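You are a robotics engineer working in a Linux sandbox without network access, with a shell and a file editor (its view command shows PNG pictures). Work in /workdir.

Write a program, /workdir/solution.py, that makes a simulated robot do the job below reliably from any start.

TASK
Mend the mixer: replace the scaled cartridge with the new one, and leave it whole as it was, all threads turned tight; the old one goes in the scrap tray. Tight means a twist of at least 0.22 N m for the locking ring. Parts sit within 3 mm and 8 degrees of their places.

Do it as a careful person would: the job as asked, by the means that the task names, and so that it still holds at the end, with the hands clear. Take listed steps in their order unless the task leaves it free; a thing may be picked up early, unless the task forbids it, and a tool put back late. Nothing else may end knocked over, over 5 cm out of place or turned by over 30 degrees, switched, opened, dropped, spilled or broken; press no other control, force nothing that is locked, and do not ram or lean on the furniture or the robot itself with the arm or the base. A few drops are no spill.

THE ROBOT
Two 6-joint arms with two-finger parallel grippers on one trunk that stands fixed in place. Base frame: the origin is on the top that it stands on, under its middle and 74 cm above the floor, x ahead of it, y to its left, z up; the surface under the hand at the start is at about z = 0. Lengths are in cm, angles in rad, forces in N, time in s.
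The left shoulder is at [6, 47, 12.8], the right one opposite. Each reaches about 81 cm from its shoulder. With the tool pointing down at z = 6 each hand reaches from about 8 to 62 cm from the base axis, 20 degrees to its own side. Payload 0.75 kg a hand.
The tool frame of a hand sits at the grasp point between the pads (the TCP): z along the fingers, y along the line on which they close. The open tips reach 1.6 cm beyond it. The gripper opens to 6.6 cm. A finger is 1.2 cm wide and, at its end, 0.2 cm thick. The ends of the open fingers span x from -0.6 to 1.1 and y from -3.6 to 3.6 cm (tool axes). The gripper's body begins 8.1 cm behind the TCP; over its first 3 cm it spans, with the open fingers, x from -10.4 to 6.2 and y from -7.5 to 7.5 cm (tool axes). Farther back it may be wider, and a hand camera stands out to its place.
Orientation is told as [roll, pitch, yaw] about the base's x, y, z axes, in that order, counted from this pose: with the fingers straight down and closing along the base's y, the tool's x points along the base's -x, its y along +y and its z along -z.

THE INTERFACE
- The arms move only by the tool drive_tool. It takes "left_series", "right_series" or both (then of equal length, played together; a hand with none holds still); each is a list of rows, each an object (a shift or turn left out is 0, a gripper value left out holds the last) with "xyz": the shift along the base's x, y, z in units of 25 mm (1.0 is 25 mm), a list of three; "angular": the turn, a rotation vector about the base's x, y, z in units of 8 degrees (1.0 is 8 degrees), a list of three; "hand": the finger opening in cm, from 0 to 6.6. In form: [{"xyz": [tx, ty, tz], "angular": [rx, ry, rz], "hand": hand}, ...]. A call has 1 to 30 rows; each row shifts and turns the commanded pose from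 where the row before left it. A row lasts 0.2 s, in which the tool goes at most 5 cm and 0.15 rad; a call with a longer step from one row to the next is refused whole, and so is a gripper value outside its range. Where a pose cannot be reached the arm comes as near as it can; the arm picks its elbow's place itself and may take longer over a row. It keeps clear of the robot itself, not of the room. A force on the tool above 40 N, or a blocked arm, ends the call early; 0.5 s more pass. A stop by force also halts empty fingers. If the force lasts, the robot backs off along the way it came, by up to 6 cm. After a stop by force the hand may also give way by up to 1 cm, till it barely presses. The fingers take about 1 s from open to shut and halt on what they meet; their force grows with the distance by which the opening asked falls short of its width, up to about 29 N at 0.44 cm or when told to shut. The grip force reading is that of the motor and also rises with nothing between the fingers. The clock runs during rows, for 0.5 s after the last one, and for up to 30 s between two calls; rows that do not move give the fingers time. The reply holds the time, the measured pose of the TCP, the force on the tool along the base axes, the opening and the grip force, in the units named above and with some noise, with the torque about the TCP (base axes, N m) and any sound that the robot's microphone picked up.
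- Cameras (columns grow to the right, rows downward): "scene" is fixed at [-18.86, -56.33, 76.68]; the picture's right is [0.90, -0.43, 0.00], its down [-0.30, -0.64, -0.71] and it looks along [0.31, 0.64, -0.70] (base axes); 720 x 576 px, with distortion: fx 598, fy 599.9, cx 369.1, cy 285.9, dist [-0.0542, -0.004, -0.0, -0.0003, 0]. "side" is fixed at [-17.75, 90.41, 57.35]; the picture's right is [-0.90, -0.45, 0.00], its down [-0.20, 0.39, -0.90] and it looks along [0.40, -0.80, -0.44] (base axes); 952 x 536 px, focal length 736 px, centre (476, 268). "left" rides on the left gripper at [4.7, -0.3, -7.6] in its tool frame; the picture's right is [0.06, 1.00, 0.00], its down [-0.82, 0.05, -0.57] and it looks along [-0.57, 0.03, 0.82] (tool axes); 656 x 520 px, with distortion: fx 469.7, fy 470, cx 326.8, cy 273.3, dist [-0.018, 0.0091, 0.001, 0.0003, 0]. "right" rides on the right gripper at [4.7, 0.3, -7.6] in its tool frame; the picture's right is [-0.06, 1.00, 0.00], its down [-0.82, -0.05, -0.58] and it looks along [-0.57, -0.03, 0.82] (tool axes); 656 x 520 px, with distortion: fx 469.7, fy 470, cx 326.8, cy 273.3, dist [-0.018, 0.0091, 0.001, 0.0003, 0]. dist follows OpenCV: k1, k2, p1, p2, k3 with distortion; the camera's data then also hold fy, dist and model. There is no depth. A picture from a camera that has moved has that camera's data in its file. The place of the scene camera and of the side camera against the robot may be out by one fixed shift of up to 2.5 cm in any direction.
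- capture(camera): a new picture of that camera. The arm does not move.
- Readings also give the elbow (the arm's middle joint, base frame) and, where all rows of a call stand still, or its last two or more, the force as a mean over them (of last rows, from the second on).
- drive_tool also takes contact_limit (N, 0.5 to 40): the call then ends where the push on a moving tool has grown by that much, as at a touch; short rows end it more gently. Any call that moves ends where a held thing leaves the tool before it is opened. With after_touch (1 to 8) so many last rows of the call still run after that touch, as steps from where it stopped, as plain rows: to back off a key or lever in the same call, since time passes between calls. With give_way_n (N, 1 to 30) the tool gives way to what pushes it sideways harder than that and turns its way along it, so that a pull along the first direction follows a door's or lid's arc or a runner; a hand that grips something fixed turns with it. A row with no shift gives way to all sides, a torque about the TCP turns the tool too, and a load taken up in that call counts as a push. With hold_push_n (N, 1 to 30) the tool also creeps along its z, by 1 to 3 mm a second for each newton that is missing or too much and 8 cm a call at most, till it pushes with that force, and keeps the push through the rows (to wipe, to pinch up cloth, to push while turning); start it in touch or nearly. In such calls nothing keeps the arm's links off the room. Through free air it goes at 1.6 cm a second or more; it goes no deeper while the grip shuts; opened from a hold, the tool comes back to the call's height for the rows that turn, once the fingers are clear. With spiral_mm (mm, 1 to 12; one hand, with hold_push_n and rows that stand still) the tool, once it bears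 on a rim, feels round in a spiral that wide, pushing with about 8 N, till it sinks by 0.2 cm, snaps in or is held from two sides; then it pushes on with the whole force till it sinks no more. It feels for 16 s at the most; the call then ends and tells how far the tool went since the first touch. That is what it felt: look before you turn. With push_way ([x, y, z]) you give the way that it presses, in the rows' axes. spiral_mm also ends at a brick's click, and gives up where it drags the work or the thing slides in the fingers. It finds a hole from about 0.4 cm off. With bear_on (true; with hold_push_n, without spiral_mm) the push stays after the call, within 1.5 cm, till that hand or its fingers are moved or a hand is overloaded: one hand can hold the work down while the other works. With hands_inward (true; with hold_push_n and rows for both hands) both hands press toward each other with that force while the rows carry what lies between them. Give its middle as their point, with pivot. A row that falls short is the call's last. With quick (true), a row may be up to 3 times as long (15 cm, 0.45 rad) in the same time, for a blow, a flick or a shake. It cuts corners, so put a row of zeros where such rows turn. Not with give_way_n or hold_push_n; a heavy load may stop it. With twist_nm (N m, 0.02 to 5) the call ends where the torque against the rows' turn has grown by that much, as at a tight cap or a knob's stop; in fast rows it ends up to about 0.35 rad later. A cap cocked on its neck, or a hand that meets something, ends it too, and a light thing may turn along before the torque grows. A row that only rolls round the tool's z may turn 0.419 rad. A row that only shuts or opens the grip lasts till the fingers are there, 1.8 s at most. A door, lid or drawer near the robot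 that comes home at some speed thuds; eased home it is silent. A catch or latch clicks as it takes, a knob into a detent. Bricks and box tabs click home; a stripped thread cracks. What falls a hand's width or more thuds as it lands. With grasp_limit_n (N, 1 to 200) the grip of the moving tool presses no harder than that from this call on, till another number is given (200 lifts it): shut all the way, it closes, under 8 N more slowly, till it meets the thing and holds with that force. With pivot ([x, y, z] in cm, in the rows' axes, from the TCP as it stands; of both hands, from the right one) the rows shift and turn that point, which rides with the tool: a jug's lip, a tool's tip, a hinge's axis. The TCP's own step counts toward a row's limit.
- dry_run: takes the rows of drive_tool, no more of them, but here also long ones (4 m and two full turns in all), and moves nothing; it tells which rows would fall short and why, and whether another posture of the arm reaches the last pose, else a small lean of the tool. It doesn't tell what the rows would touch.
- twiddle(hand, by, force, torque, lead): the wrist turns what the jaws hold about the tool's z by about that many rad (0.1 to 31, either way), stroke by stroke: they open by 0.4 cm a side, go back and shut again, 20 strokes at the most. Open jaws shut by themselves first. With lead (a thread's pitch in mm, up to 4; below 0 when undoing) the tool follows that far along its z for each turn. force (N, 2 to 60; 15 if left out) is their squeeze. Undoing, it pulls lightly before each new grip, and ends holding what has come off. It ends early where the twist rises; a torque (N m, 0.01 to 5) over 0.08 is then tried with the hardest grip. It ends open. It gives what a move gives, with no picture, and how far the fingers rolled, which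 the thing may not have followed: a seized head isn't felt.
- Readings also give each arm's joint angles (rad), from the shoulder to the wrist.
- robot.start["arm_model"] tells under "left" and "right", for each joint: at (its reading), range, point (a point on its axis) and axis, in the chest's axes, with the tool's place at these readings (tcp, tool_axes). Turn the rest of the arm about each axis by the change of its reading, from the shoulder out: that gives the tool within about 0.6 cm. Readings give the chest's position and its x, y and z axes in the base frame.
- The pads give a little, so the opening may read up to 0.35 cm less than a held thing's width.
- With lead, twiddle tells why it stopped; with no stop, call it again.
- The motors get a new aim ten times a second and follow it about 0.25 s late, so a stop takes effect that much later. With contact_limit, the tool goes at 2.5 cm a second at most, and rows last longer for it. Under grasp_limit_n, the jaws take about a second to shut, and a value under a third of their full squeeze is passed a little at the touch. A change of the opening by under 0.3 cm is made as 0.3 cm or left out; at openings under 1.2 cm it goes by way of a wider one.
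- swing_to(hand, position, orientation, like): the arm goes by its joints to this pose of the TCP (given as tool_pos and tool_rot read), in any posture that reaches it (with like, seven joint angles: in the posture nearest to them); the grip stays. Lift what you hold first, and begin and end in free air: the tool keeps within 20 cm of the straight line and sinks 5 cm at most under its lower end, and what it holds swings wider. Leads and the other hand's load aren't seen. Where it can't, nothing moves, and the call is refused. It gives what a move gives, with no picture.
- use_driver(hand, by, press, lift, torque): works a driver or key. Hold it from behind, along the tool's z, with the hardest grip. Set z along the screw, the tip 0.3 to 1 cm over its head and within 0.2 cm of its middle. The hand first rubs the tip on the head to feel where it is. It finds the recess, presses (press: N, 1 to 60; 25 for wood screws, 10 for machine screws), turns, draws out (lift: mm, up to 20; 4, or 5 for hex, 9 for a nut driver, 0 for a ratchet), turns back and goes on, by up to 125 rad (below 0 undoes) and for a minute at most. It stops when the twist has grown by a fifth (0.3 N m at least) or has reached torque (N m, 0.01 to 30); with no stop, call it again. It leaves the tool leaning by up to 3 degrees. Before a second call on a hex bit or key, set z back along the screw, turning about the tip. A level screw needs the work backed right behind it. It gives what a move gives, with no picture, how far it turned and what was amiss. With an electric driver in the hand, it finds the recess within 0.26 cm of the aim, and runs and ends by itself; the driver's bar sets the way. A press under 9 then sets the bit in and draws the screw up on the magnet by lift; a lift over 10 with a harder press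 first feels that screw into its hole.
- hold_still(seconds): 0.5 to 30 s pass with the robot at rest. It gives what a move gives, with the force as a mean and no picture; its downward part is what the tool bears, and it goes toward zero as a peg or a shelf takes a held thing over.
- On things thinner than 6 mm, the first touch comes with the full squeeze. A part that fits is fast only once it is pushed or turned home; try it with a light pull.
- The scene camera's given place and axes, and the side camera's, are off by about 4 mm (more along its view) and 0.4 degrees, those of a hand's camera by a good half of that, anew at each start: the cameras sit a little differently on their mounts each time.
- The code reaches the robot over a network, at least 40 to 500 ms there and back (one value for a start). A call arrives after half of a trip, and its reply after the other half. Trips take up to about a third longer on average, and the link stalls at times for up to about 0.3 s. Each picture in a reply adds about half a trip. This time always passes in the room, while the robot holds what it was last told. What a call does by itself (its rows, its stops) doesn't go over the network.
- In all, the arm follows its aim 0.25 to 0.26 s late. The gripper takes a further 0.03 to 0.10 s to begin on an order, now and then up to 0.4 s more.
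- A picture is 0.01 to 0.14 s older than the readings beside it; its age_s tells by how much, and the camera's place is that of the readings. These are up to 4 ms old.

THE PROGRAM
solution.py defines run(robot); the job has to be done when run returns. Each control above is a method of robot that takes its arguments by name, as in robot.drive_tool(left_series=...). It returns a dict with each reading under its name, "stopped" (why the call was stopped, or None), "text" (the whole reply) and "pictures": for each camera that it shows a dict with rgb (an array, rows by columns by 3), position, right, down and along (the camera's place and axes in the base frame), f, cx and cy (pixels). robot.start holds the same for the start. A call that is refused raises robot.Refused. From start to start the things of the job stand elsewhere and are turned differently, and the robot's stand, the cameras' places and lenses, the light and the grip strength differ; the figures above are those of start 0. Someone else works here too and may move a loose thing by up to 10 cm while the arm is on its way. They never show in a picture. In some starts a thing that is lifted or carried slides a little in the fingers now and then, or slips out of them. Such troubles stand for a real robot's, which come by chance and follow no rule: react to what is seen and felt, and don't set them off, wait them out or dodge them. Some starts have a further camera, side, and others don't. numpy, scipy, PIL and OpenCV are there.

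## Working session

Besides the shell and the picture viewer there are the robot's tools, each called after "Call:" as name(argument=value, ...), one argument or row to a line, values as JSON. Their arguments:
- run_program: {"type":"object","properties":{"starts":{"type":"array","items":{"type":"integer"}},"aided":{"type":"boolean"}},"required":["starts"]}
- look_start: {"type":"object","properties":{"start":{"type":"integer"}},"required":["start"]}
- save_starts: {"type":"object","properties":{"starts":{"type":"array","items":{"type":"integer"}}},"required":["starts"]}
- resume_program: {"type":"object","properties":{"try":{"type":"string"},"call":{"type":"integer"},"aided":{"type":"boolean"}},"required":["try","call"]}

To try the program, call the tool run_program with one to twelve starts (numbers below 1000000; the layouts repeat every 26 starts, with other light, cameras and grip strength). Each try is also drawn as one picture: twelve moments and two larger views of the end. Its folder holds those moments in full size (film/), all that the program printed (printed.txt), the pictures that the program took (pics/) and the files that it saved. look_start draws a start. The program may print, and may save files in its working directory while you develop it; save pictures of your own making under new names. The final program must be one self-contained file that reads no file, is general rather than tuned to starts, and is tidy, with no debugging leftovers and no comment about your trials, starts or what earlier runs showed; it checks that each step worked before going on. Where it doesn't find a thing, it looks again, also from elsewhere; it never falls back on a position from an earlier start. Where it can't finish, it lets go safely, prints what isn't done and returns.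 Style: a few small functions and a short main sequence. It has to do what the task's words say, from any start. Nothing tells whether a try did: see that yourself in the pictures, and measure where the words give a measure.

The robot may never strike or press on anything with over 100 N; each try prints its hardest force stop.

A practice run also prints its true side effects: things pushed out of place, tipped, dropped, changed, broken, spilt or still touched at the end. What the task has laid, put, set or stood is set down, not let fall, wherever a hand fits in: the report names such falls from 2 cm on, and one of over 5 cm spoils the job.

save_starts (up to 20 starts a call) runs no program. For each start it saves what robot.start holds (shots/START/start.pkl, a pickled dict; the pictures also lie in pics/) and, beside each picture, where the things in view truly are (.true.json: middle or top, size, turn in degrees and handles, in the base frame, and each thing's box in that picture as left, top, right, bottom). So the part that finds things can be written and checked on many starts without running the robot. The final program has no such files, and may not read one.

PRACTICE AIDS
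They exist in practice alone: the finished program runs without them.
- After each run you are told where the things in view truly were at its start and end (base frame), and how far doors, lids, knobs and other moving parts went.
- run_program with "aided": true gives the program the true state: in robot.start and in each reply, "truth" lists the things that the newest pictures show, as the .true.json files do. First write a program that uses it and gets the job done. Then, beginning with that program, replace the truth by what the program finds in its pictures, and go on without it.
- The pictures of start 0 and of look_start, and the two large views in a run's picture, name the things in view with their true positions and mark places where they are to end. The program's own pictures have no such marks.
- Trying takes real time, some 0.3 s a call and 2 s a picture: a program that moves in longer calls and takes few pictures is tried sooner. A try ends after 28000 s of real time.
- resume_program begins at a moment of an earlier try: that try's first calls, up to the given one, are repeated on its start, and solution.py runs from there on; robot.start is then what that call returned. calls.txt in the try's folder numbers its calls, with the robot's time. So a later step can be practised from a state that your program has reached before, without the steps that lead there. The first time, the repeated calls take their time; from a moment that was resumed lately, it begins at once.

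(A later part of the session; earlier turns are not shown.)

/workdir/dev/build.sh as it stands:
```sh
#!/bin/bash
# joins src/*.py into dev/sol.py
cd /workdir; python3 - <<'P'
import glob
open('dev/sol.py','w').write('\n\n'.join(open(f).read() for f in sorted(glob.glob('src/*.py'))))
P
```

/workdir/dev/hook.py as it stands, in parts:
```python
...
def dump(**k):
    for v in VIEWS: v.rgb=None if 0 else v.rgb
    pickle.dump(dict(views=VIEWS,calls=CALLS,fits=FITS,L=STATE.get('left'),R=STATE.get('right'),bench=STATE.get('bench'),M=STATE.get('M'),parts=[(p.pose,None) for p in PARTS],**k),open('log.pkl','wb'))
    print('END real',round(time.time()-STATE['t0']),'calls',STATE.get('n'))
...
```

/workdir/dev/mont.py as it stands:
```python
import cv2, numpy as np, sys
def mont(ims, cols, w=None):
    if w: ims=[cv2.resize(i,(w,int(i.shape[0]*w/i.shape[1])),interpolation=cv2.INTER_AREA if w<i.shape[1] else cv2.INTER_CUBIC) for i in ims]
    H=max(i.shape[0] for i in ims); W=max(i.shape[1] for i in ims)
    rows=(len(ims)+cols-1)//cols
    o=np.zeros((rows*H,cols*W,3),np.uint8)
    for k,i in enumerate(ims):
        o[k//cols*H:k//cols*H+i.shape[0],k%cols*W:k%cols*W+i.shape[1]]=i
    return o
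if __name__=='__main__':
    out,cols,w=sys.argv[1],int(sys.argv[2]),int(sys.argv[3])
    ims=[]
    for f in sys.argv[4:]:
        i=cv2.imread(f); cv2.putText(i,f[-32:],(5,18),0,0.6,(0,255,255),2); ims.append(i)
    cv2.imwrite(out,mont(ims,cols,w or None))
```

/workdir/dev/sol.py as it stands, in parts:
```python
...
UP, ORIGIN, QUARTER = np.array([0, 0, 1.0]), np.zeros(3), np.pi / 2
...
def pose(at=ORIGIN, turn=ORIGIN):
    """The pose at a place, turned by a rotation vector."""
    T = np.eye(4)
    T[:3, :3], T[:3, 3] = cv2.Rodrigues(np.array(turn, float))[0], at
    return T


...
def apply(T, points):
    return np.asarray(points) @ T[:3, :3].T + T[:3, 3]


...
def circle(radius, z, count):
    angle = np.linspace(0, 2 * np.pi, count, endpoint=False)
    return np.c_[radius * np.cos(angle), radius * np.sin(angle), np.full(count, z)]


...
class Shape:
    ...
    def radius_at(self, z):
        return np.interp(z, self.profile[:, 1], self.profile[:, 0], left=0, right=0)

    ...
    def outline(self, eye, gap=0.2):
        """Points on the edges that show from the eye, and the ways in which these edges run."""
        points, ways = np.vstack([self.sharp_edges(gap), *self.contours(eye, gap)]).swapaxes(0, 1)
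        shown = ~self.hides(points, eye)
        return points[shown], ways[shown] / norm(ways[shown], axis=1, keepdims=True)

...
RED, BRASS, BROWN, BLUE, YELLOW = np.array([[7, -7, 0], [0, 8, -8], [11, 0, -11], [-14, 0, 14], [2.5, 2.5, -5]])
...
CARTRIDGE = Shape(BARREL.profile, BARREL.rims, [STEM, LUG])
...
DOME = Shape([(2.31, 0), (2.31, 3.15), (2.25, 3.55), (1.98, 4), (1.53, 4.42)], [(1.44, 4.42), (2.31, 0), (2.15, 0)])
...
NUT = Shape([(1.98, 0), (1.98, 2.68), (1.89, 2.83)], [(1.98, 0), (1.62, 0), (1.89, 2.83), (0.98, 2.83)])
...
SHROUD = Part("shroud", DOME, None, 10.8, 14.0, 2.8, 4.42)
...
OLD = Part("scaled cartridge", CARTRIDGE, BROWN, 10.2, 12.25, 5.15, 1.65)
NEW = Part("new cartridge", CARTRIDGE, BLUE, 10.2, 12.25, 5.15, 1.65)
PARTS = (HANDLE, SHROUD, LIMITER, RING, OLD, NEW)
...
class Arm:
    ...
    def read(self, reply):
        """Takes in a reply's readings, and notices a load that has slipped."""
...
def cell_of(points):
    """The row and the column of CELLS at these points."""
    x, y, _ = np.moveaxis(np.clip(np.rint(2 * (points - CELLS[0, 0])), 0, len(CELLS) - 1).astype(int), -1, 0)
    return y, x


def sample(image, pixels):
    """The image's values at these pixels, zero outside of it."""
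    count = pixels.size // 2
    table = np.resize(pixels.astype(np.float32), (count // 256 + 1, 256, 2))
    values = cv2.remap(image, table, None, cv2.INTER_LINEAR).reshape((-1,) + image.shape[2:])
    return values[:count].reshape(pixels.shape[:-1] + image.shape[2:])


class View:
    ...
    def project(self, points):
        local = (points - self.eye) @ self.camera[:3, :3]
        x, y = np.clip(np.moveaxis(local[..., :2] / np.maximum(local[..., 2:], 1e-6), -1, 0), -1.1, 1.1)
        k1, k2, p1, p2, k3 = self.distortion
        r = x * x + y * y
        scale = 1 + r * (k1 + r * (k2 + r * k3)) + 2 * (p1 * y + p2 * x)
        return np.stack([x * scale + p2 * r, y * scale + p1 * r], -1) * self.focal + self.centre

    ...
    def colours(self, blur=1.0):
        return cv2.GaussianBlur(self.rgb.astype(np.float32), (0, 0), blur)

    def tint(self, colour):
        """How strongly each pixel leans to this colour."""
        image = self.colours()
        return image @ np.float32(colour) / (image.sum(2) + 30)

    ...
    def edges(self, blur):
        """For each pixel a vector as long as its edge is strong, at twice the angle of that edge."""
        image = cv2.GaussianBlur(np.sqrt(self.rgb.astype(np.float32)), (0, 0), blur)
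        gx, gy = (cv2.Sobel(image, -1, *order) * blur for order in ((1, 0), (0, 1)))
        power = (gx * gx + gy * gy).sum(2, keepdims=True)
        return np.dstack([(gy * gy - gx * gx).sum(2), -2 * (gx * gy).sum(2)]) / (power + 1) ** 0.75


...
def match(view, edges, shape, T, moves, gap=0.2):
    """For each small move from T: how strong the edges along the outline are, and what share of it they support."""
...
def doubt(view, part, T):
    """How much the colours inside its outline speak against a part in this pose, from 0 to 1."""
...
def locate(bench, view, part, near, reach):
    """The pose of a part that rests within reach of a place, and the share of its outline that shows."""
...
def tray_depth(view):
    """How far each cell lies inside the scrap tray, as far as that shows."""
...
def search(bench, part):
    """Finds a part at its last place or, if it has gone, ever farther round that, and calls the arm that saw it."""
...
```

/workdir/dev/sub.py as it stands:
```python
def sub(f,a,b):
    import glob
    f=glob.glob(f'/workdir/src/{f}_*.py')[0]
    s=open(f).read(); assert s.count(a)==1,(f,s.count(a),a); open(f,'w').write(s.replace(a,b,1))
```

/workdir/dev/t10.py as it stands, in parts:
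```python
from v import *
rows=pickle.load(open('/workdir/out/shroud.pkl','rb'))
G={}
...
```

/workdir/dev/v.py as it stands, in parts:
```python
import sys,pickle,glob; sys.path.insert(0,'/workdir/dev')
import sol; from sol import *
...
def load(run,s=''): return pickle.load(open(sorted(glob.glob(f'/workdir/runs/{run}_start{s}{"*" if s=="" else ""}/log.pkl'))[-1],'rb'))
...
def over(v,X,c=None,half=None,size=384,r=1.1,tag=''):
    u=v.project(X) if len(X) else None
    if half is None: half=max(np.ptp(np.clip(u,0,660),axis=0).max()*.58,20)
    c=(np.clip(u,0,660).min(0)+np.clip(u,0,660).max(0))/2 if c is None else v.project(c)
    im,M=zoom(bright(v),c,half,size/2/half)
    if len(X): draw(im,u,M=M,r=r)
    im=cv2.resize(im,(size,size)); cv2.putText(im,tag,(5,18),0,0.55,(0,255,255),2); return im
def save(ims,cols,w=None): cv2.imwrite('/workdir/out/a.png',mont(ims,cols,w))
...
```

View /workdir/out/a.png

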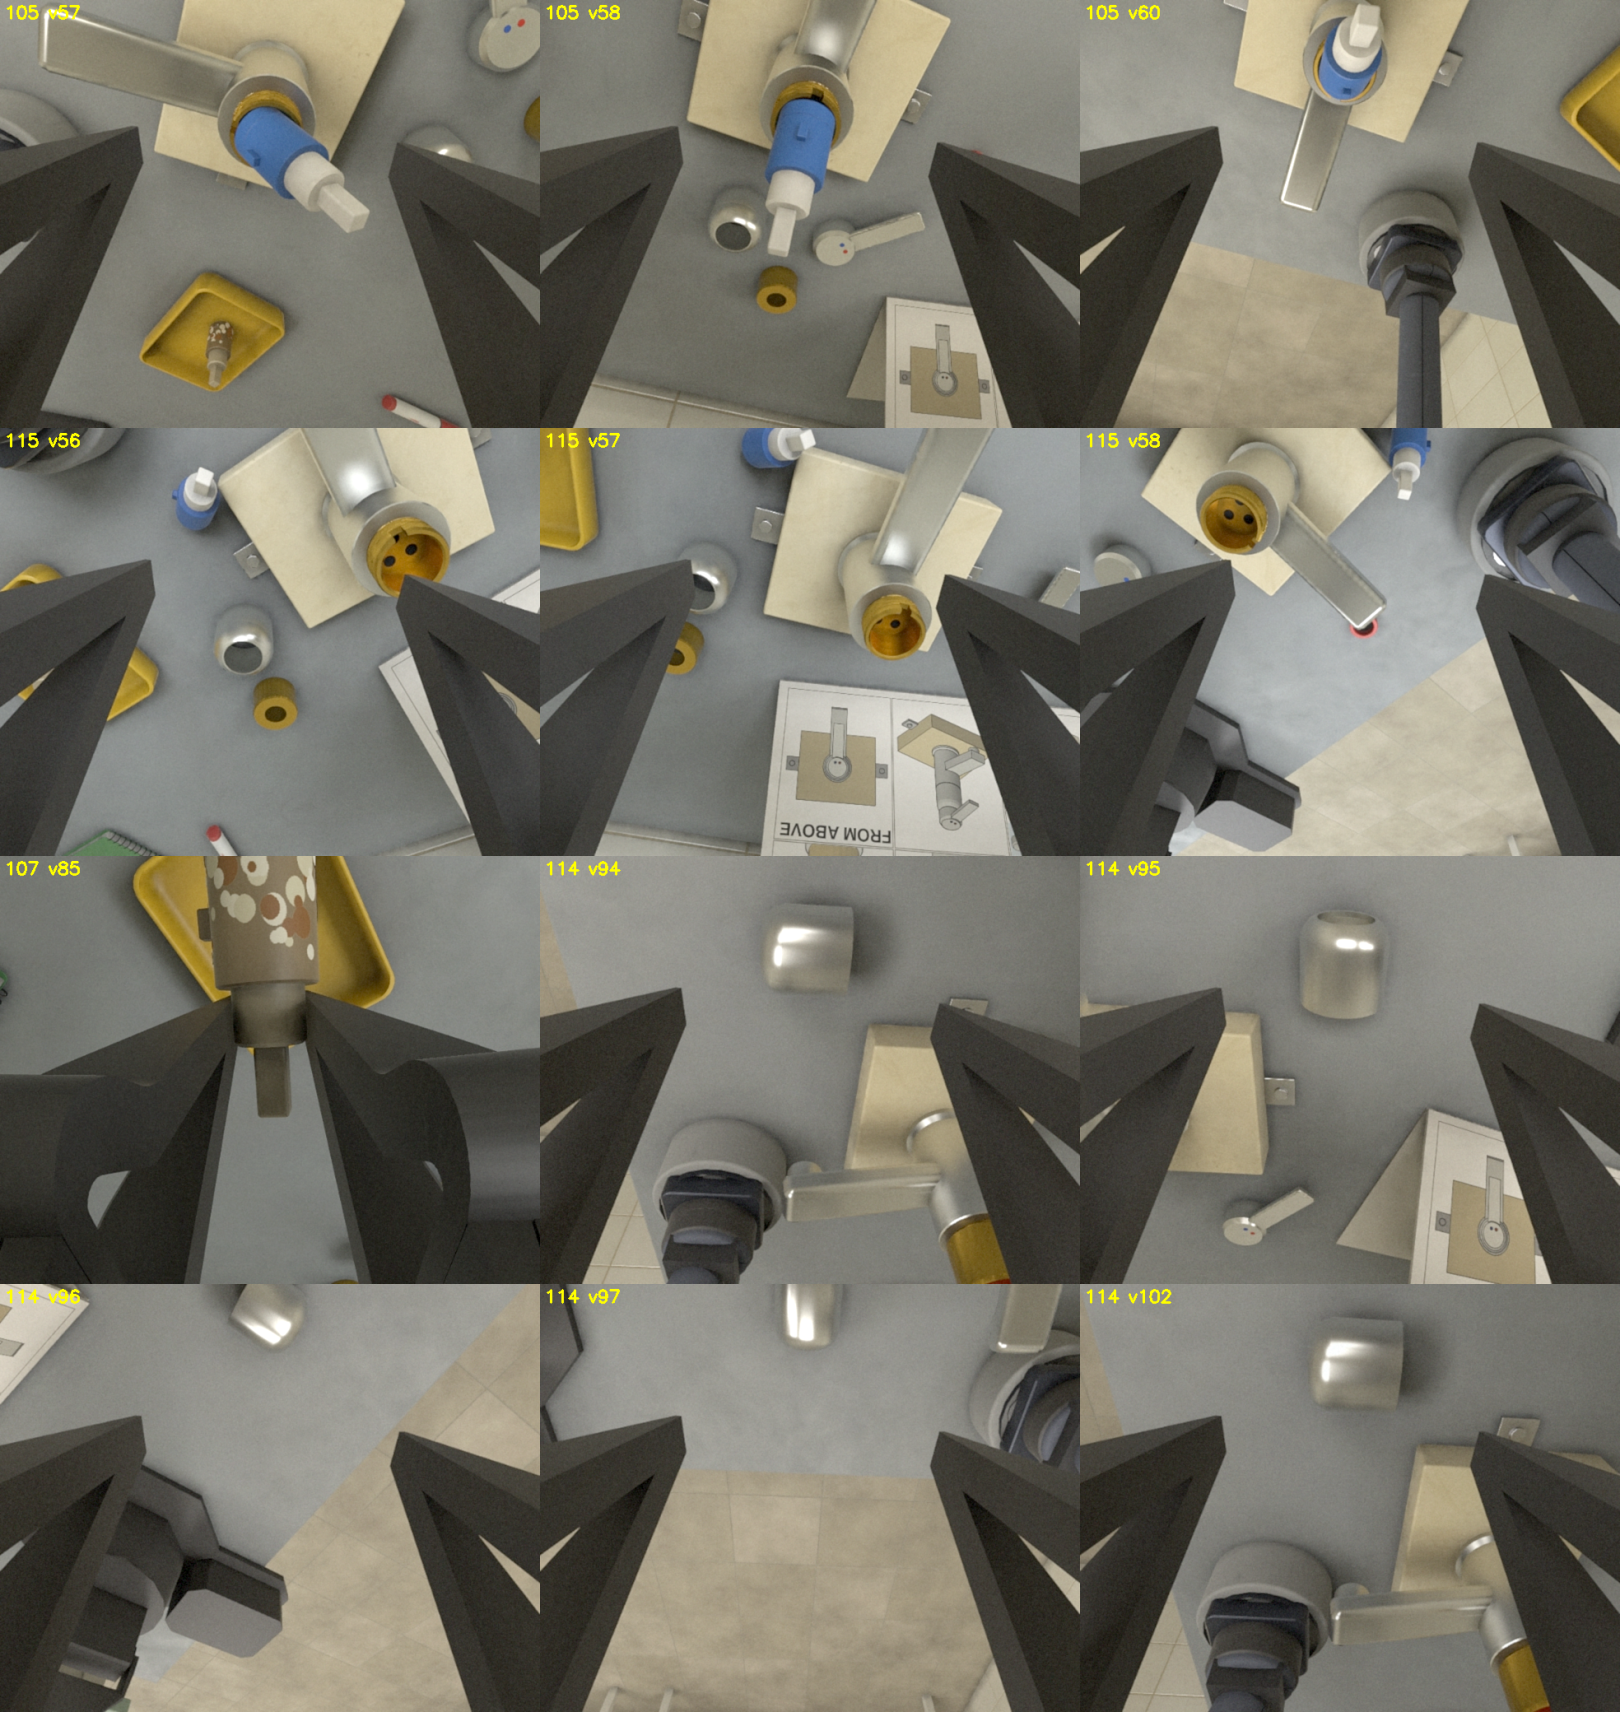

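```bash
cd /workdir; du -sh runs; df -h . | tail -1; cat > /tmp/b.py <<'E'
import sys; sys.path.insert(0,'/workdir/dev')
from v import *
import os
out=[]
for f in sorted(glob.glob('/workdir/runs/0[234]*/log.pkl')):
    if 'locate shroud' not in open(f[:-7]+'out.txt').read(): continue
    t=open(f[:-7]+'out.txt').read()
    import re
    if not re.search(r'locate shroud.* up=-?0\.[0-4]',t): continue
    try: log=pickle.load(open(f,'rb'))
    except Exception as e: print(f,e); continue
    V=log['views']; M=log['M']; last=None
    ev=sorted([(c['n'],c['truth']) for c in log['calls']]+[(v.n,v.truth) for v in V],key=lambda e:e[0])
    for F in log['fits']:
        if F['kind']=='locate' and F['part']=='shroud' and abs(F['T'][2,2])<.5:
            v=V[F['view']]; o=[o for n,tr in ev if n<=v.n and tr for o in tr if 'shroud' in o['name']][-1]
            o2=[o for o in v.truth or [] if 'shroud' in o['name']]
            c=np.array(o['centre'])-M; mid=apply(F['T'],SHROUD.shape.middle)
            T=F['T']; body=[circle(0.85 * SHROUD.shape.radius_at(z), z, 12) for z in SHROUD.shape.height * np.array([0.3, 0.45, 0.6])]
            px=v.project(apply(T,body)); 
            if not hasattr(v,'opening'): continue
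            share=match(v,v.edges(1.2),SHROUD.shape,T,np.zeros((1,6)))[1][0]
            if share<.55: continue
            g=np.log(v.colours().sum(2)+10)
            sheen=np.median(abs(np.diff(sample(g,px))))
            dense=v.project(apply(T,[circle(r*SHROUD.shape.radius_at(z),z,24) for z in np.linspace(.6,3.7,7) for r in (.4,.8)]))
            s=sample(g,dense).ravel(); col=sample(v.colours(),dense).reshape(-1,3)
            out.append(dict(run=f.split('/')[-2],v=F['view'],ok=norm(mid-c)<.8 and o['tilt']>60,d=norm(mid-c),share=share,sheen=sheen,std=s.std(),pk=np.percentile(s,97)-np.median(s),warm=np.median((col[:,0]-col[:,2])/(col.sum(1)+30)),dist=norm(mid-v.eye),mid=mid,doubt=doubt(v,SHROUD,T),im=over(v,apply(T,SHROUD.shape.outline(apply(inv(T),v.eye),.2)[0]),size=160,r=.5)))
pickle.dump(out,open('/workdir/out/shroud.pkl','wb')); print(len(out),sum(o['ok'] for o in out))
E
timeout 560 python3 /tmp/b.py
```

```text
15G	runs
/dev/vda        252G   18G   64G  22% /
130 25
```

```bash
cd /workdir; cat > /tmp/c.py <<'E'
import sys; sys.path.insert(0,'/workdir/dev')
from v import *
O=pickle.load(open('/workdir/out/shroud.pkl','rb'))
O.sort(key=lambda o:(not o['ok'],o['d']>3,-o['share']))
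ims=[]
for o in O[:96]:
    im=o['im'].copy(); c=(0,255,0) if o['ok'] else (0,255,255) if o['d']<3 else (0,0,255)
    for i,t in enumerate((f"{o['share']:.2f} sh{o['sheen']:.3f}",f"sd{o['std']:.2f} pk{o['pk']:.2f}",f"w{o['warm']:.3f}")): cv2.putText(im,t,(2,(12,140,155)[i]),0,.45,c,1)
    ims.append(im)
save(ims,12)
E
python3 /tmp/c.py
```

```text
(no output)
```

View /workdir/out/a.png

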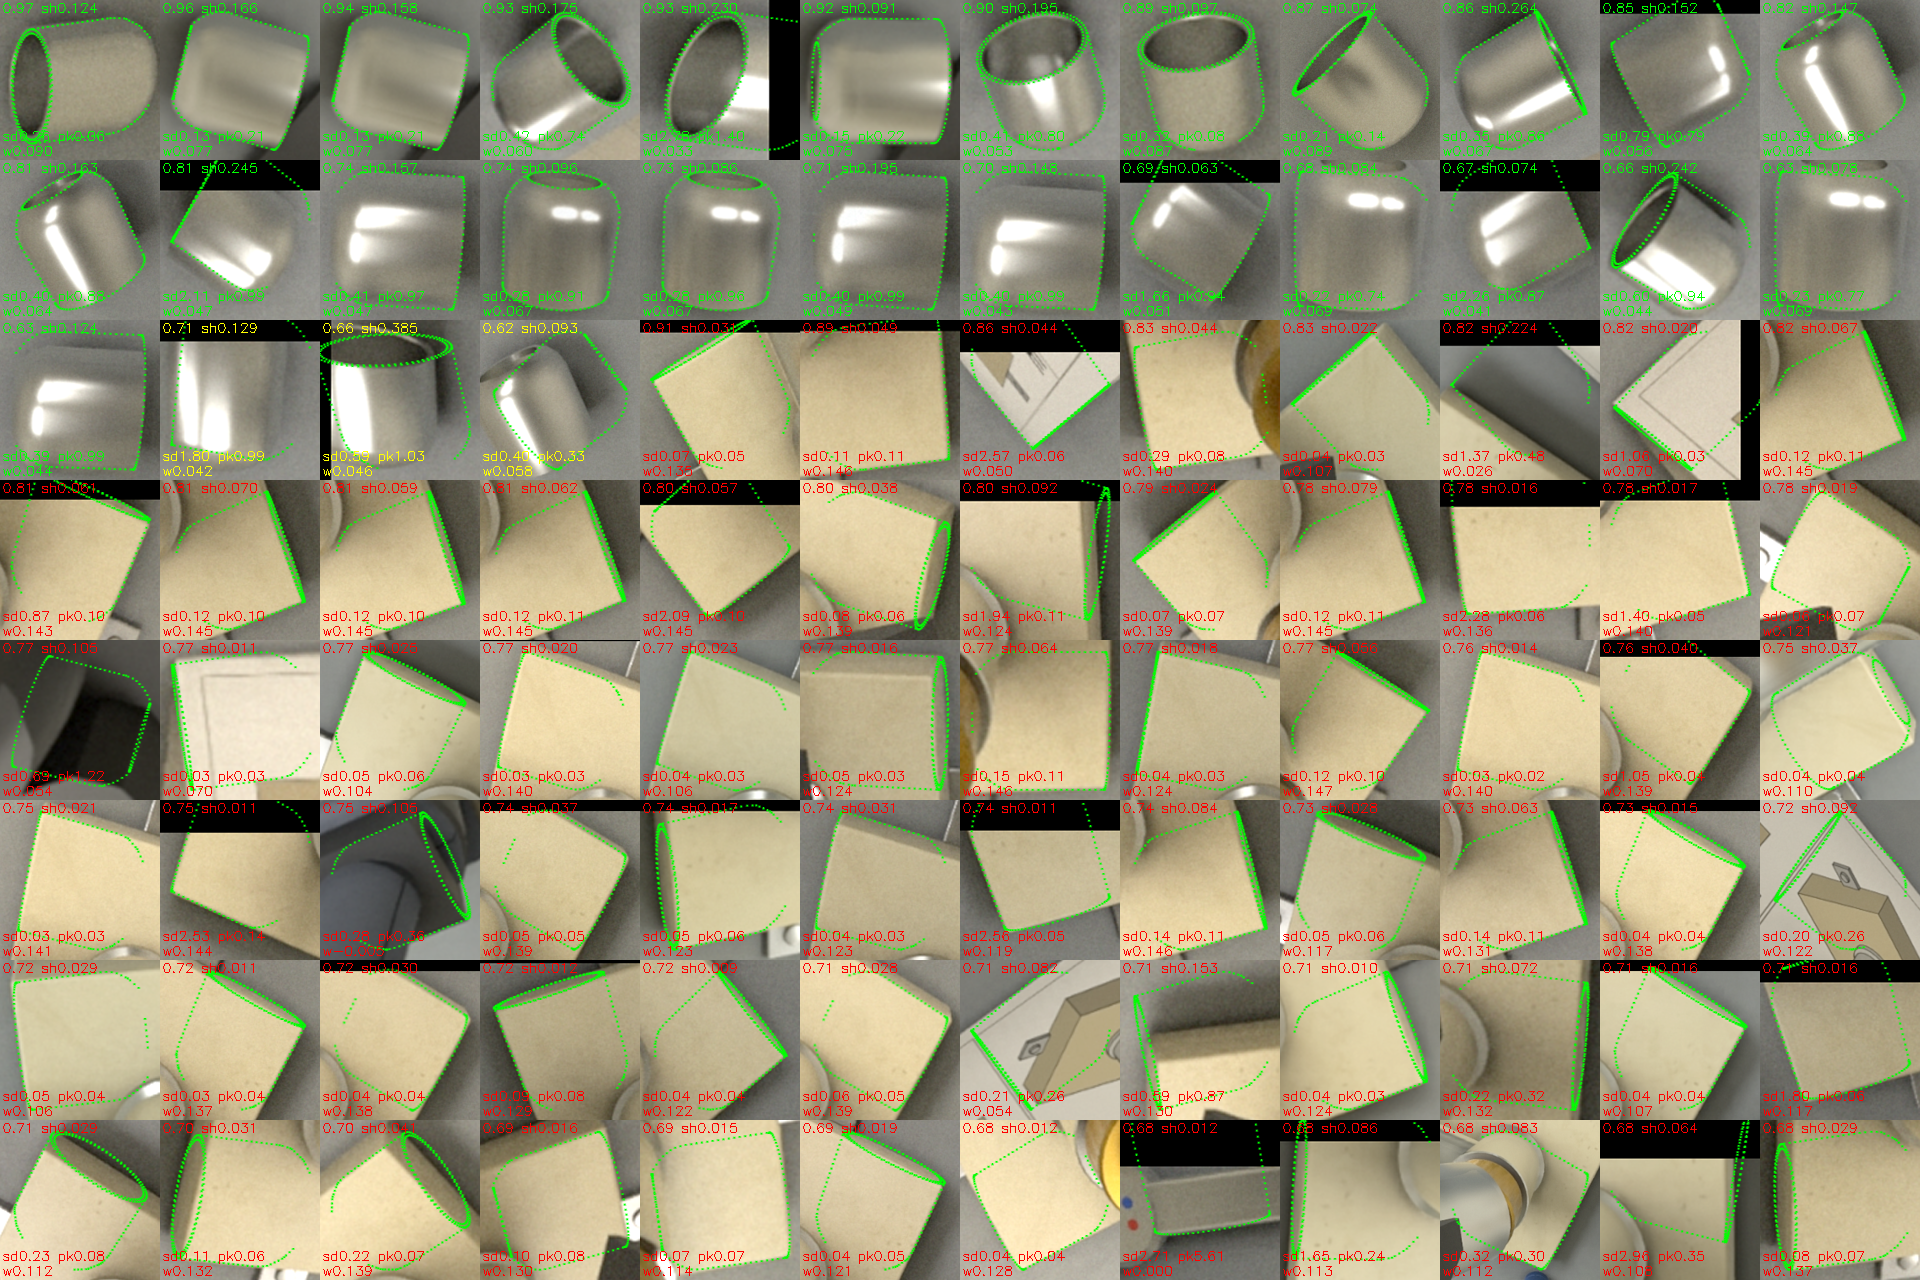

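```bash
cd /workdir; python3 - <<'E'
import sys; sys.path.insert(0,'dev')
from sub import sub
sub('d','''        sheen = np.median(abs(np.diff(np.log(sample(view.colours().sum(2), pixels) + 10))))
        return 0.1 if sheen > 0.055 else 0.25
''','''        wall = [circle(1.8, z, 36) for z in np.linspace(0.5, 4, 8)]
        light = sample(view.colours().min(2), view.project(apply(T, wall))) + 5
        if light.max() < max(220, 1.9 * np.median(light)):
            return 0.1 if np.median(abs(np.diff(np.log(light[2:6, ::3])))) > 0.06 else 0.25
''')
sub('d','''        ways += [(0, 180, 0)] * (shape in (DOME, NUT))
''','''        ways += [(0, 180, 0)] * (shape in (DOME, NUT))
        ways += product((0,), (35, 65) if by_block and shape is CARTRIDGE else (), yaws[::2])
''')
sub('f','''    if not view or tray_depth(view)[cell_of(middle)] < 2:
''','''    if not view or arm.held[2, 2] < -0.9 and tray_depth(view)[cell_of(middle)] < 2:  # a leaning load would hide it
''')
E
dev/build.sh; timeout 500 python3 /tmp/b.py; python3 - <<'E'
import pickle,numpy as np
O=pickle.load(open('/workdir/out/shroud.pkl','rb'))
print('true',sorted(round(o['share']-o['doubt'],2) for o in O if o['ok']))
print('near',sorted(round(o['share']-o['doubt'],2) for o in O if not o['ok'] and o['d']<3))
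print('false',sorted([(round(o['share']-o['doubt'],2),o['doubt']) for o in O if o['d']>=3])[-22:])
E
```

```text
130 25
true [np.float64(0.63), np.float64(0.63), np.float64(0.66), np.float64(0.67), np.float64(0.68), np.float64(0.69), np.float64(0.7), np.float64(0.71), np.float64(0.73), np.float64(0.74), np.float64(0.74), np.float64(0.77), np.float64(0.79), np.float64(0.81), np.float64(0.81), np.float64(0.82), np.float64(0.82), np.float64(0.84), np.float64(0.85), np.float64(0.86), np.float64(0.86), np.float64(0.87), np.float64(0.9), np.float64(0.93), np.float64(0.93)]
near [np.float64(0.52), np.float64(0.66), np.float64(0.71)]
false [(np.float64(0.57), 0.25), (np.float64(0.57), 0.25), (np.float64(0.58), 0.1), (np.float64(0.58), 0.1), (np.float64(0.58), 0.25), (np.float64(0.58), 0.25), (np.float64(0.61), 0.1), (np.float64(0.61), 0.1), (np.float64(0.61), 0.1), (np.float64(0.61), 0.25), (np.float64(0.63), 0.1), (np.float64(0.64), 0.1), (np.float64(0.64), 0.25), (np.float64(0.65), 0.1), (np.float64(0.66), 0.25), (np.float64(0.67), 0.1), (np.float64(0.67), 0.1), (np.float64(0.67), 0.1), (np.float64(0.7), 0.1), (np.float64(0.71), 0.1), (np.float64(0.71), 0.1), (np.float64(0.72), 0.1)]
```

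```bash
cd /workdir; python3 - <<'E'
import sys; sys.path.insert(0,'dev')
from sub import sub
sub('d','''        if light.max() < max(220, 1.9 * np.median(light)):
            return 0.1 if np.median(abs(np.diff(np.log(light[2:6, ::3])))) > 0.06 else 0.25
''','''        if light.max() < max(220, 1.9 * np.median(light)):
            wooden = np.median(sample(view.tint(BROWN), pixels)) > 1.1
            return 0.25 if wooden or np.median(abs(np.diff(np.log(light[2:6, ::3])))) < 0.06 else 0.1
''')
E
dev/build.sh; cat > /tmp/d.py <<'E'
import sys,time; sys.path.insert(0,'/workdir/dev')
from v import *
ims=[]
for s,I,at in ((105,(57,58,60,65,67),(0,0,0)),(115,(56,57,58,59,66,67,69),(-6.1,-8.2,0))):
    log=load('041',s); V=log['views']; b=log['bench']
    for p,(T,_) in zip(PARTS,log['parts']): p.pose=T
    for i in I:
        v=V[i]; t=time.time(); T,sc=locate(b,v,NEW,np.array(at,float),3); 
        print(s,i,apply(T,NEW.shape.middle),np.degrees(np.arccos(T[2,2])).round(),round(sc,2),round(time.time()-t,1))
        ims.append(over(v,apply(T,NEW.shape.outline(apply(inv(T),v.eye),.15)[0]),size=300,r=.8,tag=f'{s} {i} {sc:.2f}'))
save(ims,6)
E
python3 /tmp/d.py
```

```text
105 57 [ 1.02  0.1  14.27] 30.0 0.78 2.7
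105 58 [ 0.94  0.02 14.25] 29.0 0.81 2.6
105 60 [ 1.12  0.04 14.25] 31.0 0.93 2.7
105 65 [ 1.1  -0.07 13.91] 34.0 0.8 2.7
105 67 [ 1.06 -0.01 14.05] 32.0 0.83 2.7
115 56 [-5.95 -8.44  3.06] 31.0 0.85 2.0
115 57 [-5.91 -8.56  2.7 ] 31.0 0.82 1.8
115 58 [-5.95 -8.48  2.54] 30.0 0.84 1.9
115 59 [-5.88 -8.53  2.56] 32.0 0.82 2.0
115 66 [-5.92 -8.39  3.13] 31.0 0.81 1.7
115 67 [-5.87 -8.5   2.64] 32.0 0.85 2.1
115 69 [-5.87 -8.49  2.51] 32.0 0.83 2.1
```

View /workdir/out/a.png

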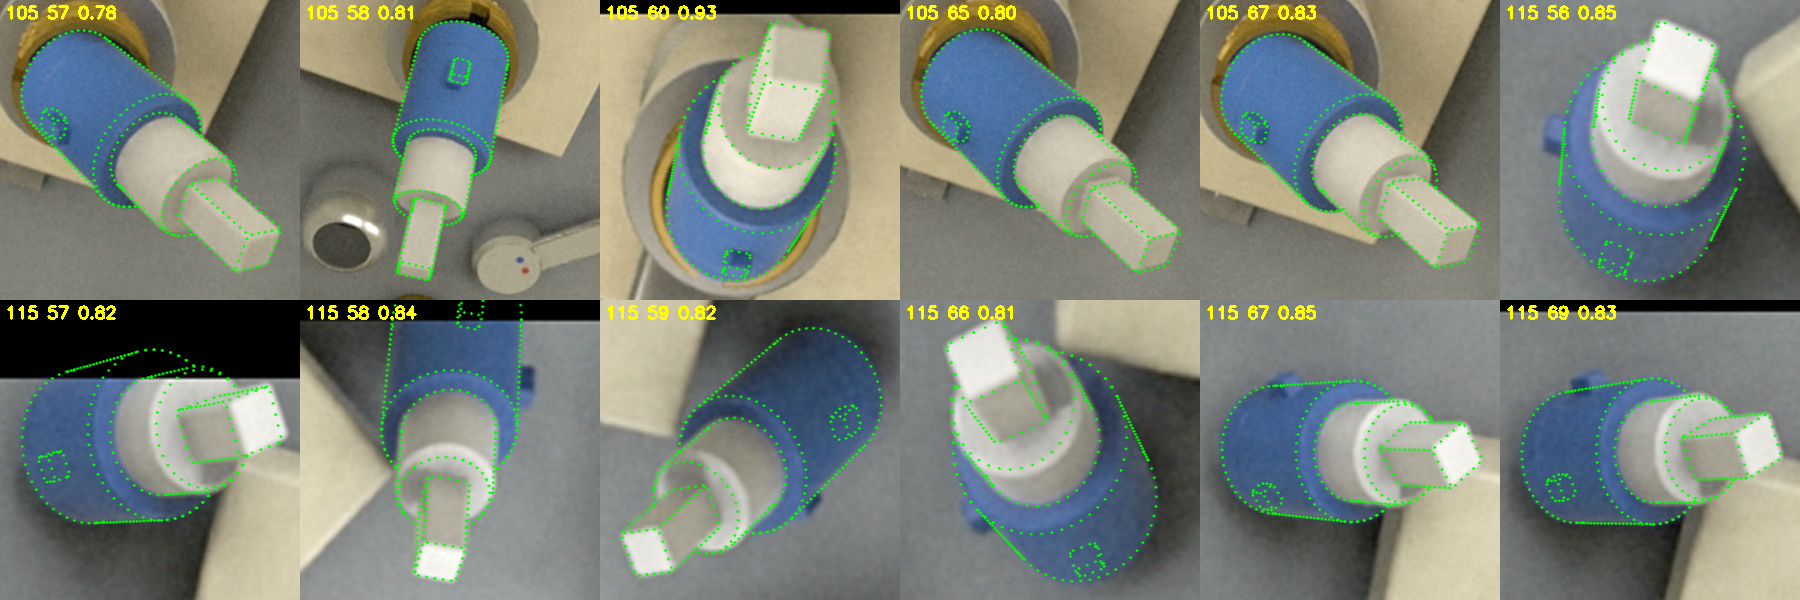

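```bash
cd /workdir; cat > /tmp/e.py <<'E'
import sys,time; sys.path.insert(0,'/workdir/dev')
from v import *
for f in sorted(glob.glob('/workdir/runs/03[12]_*/log.pkl'))[int(sys.argv[1])::2]:
    log=pickle.load(open(f,'rb')); V=log['views']; b=log['bench']; out=[]
    for F in log['fits']:
        if F['kind']=='locate' and 'cartridge' in F['part'] and F['score']>.66 and norm(F['T'][:2,3])<15 and not V[F['view']].tag.startswith('survey'):
            part=NEW if 'new' in F['part'] else OLD
            for p in PARTS: p.pose=pose(UP*60+[50,50,0])
            part.pose=F['prior']
            T,sc=locate(b,V[F['view']],part,part.middle,3)
            d=norm(T[:3,3]-F['T'][:3,3]); tl=np.degrees(np.arccos(min(1,T[2,2])))
            out.append(f"{d:.2f}/{tl:.0f}/{sc-F['score']:+.2f}"+('!!' if d>.15 or tl>4 else ''))
    print(f.split('/')[-2],*out,flush=True)
E
(timeout 550 python3 /tmp/e.py 0 > /tmp/e0.txt & timeout 550 python3 /tmp/e.py 1 > /tmp/e1.txt; wait); cat /tmp/e0.txt /tmp/e1.txt
```

```text
031_start18 0.00/1/+0.00 0.00/0/+0.00 0.00/0/+0.00 0.00/0/+0.00 0.00/0/+0.00 0.00/2/+0.00
031_start27 0.00/1/+0.00 0.00/0/+0.00 0.00/1/+0.00
031_start29 0.00/1/+0.00 0.00/0/+0.00 0.00/0/+0.00 0.00/0/+0.00 0.00/0/+0.00 0.00/0/+0.00 0.00/1/+0.00
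031_start33 0.00/1/+0.00 0.00/1/+0.00
031_start39 0.00/1/+0.00 0.00/0/+0.00 0.00/0/+0.00 0.00/0/+0.00 0.00/0/+0.00 0.00/1/+0.00
031_start41 0.00/1/+0.00 0.00/0/+0.00 0.00/0/+0.00 0.00/1/+0.00
032_start29 0.00/1/+0.00 0.00/0/+0.00 0.00/0/+0.00 0.00/0/+0.00 0.00/0/+0.00 0.00/1/+0.00
032_start32 0.00/1/+0.00 0.00/1/+0.00
032_start35 0.00/1/+0.00 0.00/1/+0.00
032_start37 0.00/1/+0.00 0.00/0/+0.00 0.00/1/+0.00
032_start43 0.00/1/+0.00 0.00/0/+0.00 0.00/0/+0.00 0.00/0/+0.00 0.00/0/+0.00 0.00/1/+0.00
032_start52 0.00/1/+0.00 0.00/0/+0.00 0.00/0/+0.00 0.00/0/+0.00 0.00/0/+0.00 0.00/1/+0.00
031_start26 0.00/1/+0.00 0.00/0/+0.00 0.00/0/+0.00 0.00/0/+0.00 0.00/0/+0.00 0.00/0/+0.00 0.00/1/+0.00
031_start28 0.00/1/+0.00 0.00/0/+0.00 0.00/1/+0.00
031_start31 0.00/1/+0.00 0.00/1/+0.00
031_start38 0.00/1/+0.00 0.00/0/+0.00 0.00/0/+0.00 0.00/0/+0.00 0.00/0/+0.00 0.00/1/+0.00
031_start40 0.00/1/+0.00 0.00/2/+0.00
031_start44 0.00/1/+0.00 0.00/0/+0.00 0.00/0/+0.00 0.00/0/+0.00 0.00/0/+0.00 0.00/0/+0.00 0.00/0/+0.00 0.00/0/+0.00 0.00/1/+0.00
032_start30 0.00/1/+0.00 0.00/0/+0.00 0.00/0/+0.00 0.00/0/+0.00 0.00/1/+0.00
032_start34 0.00/1/+0.00 0.00/0/+0.00 0.00/0/+0.00 0.00/0/+0.00 0.00/0/+0.00 0.00/1/+0.00
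032_start36 0.00/1/+0.00 0.00/0/+0.00 0.00/1/+0.00
032_start42 0.00/1/+0.00 0.00/0/+0.00 0.00/0/+0.00 0.00/0/+0.00 0.00/1/+0.00
032_start45 0.00/1/+0.00 0.00/0/+0.00 0.00/0/+0.00 0.00/0/+0.00 0.00/0/+0.00 0.00/1/+0.00
032_start53 0.00/1/+0.00 0.00/0/+0.00 0.00/1/+0.00
```

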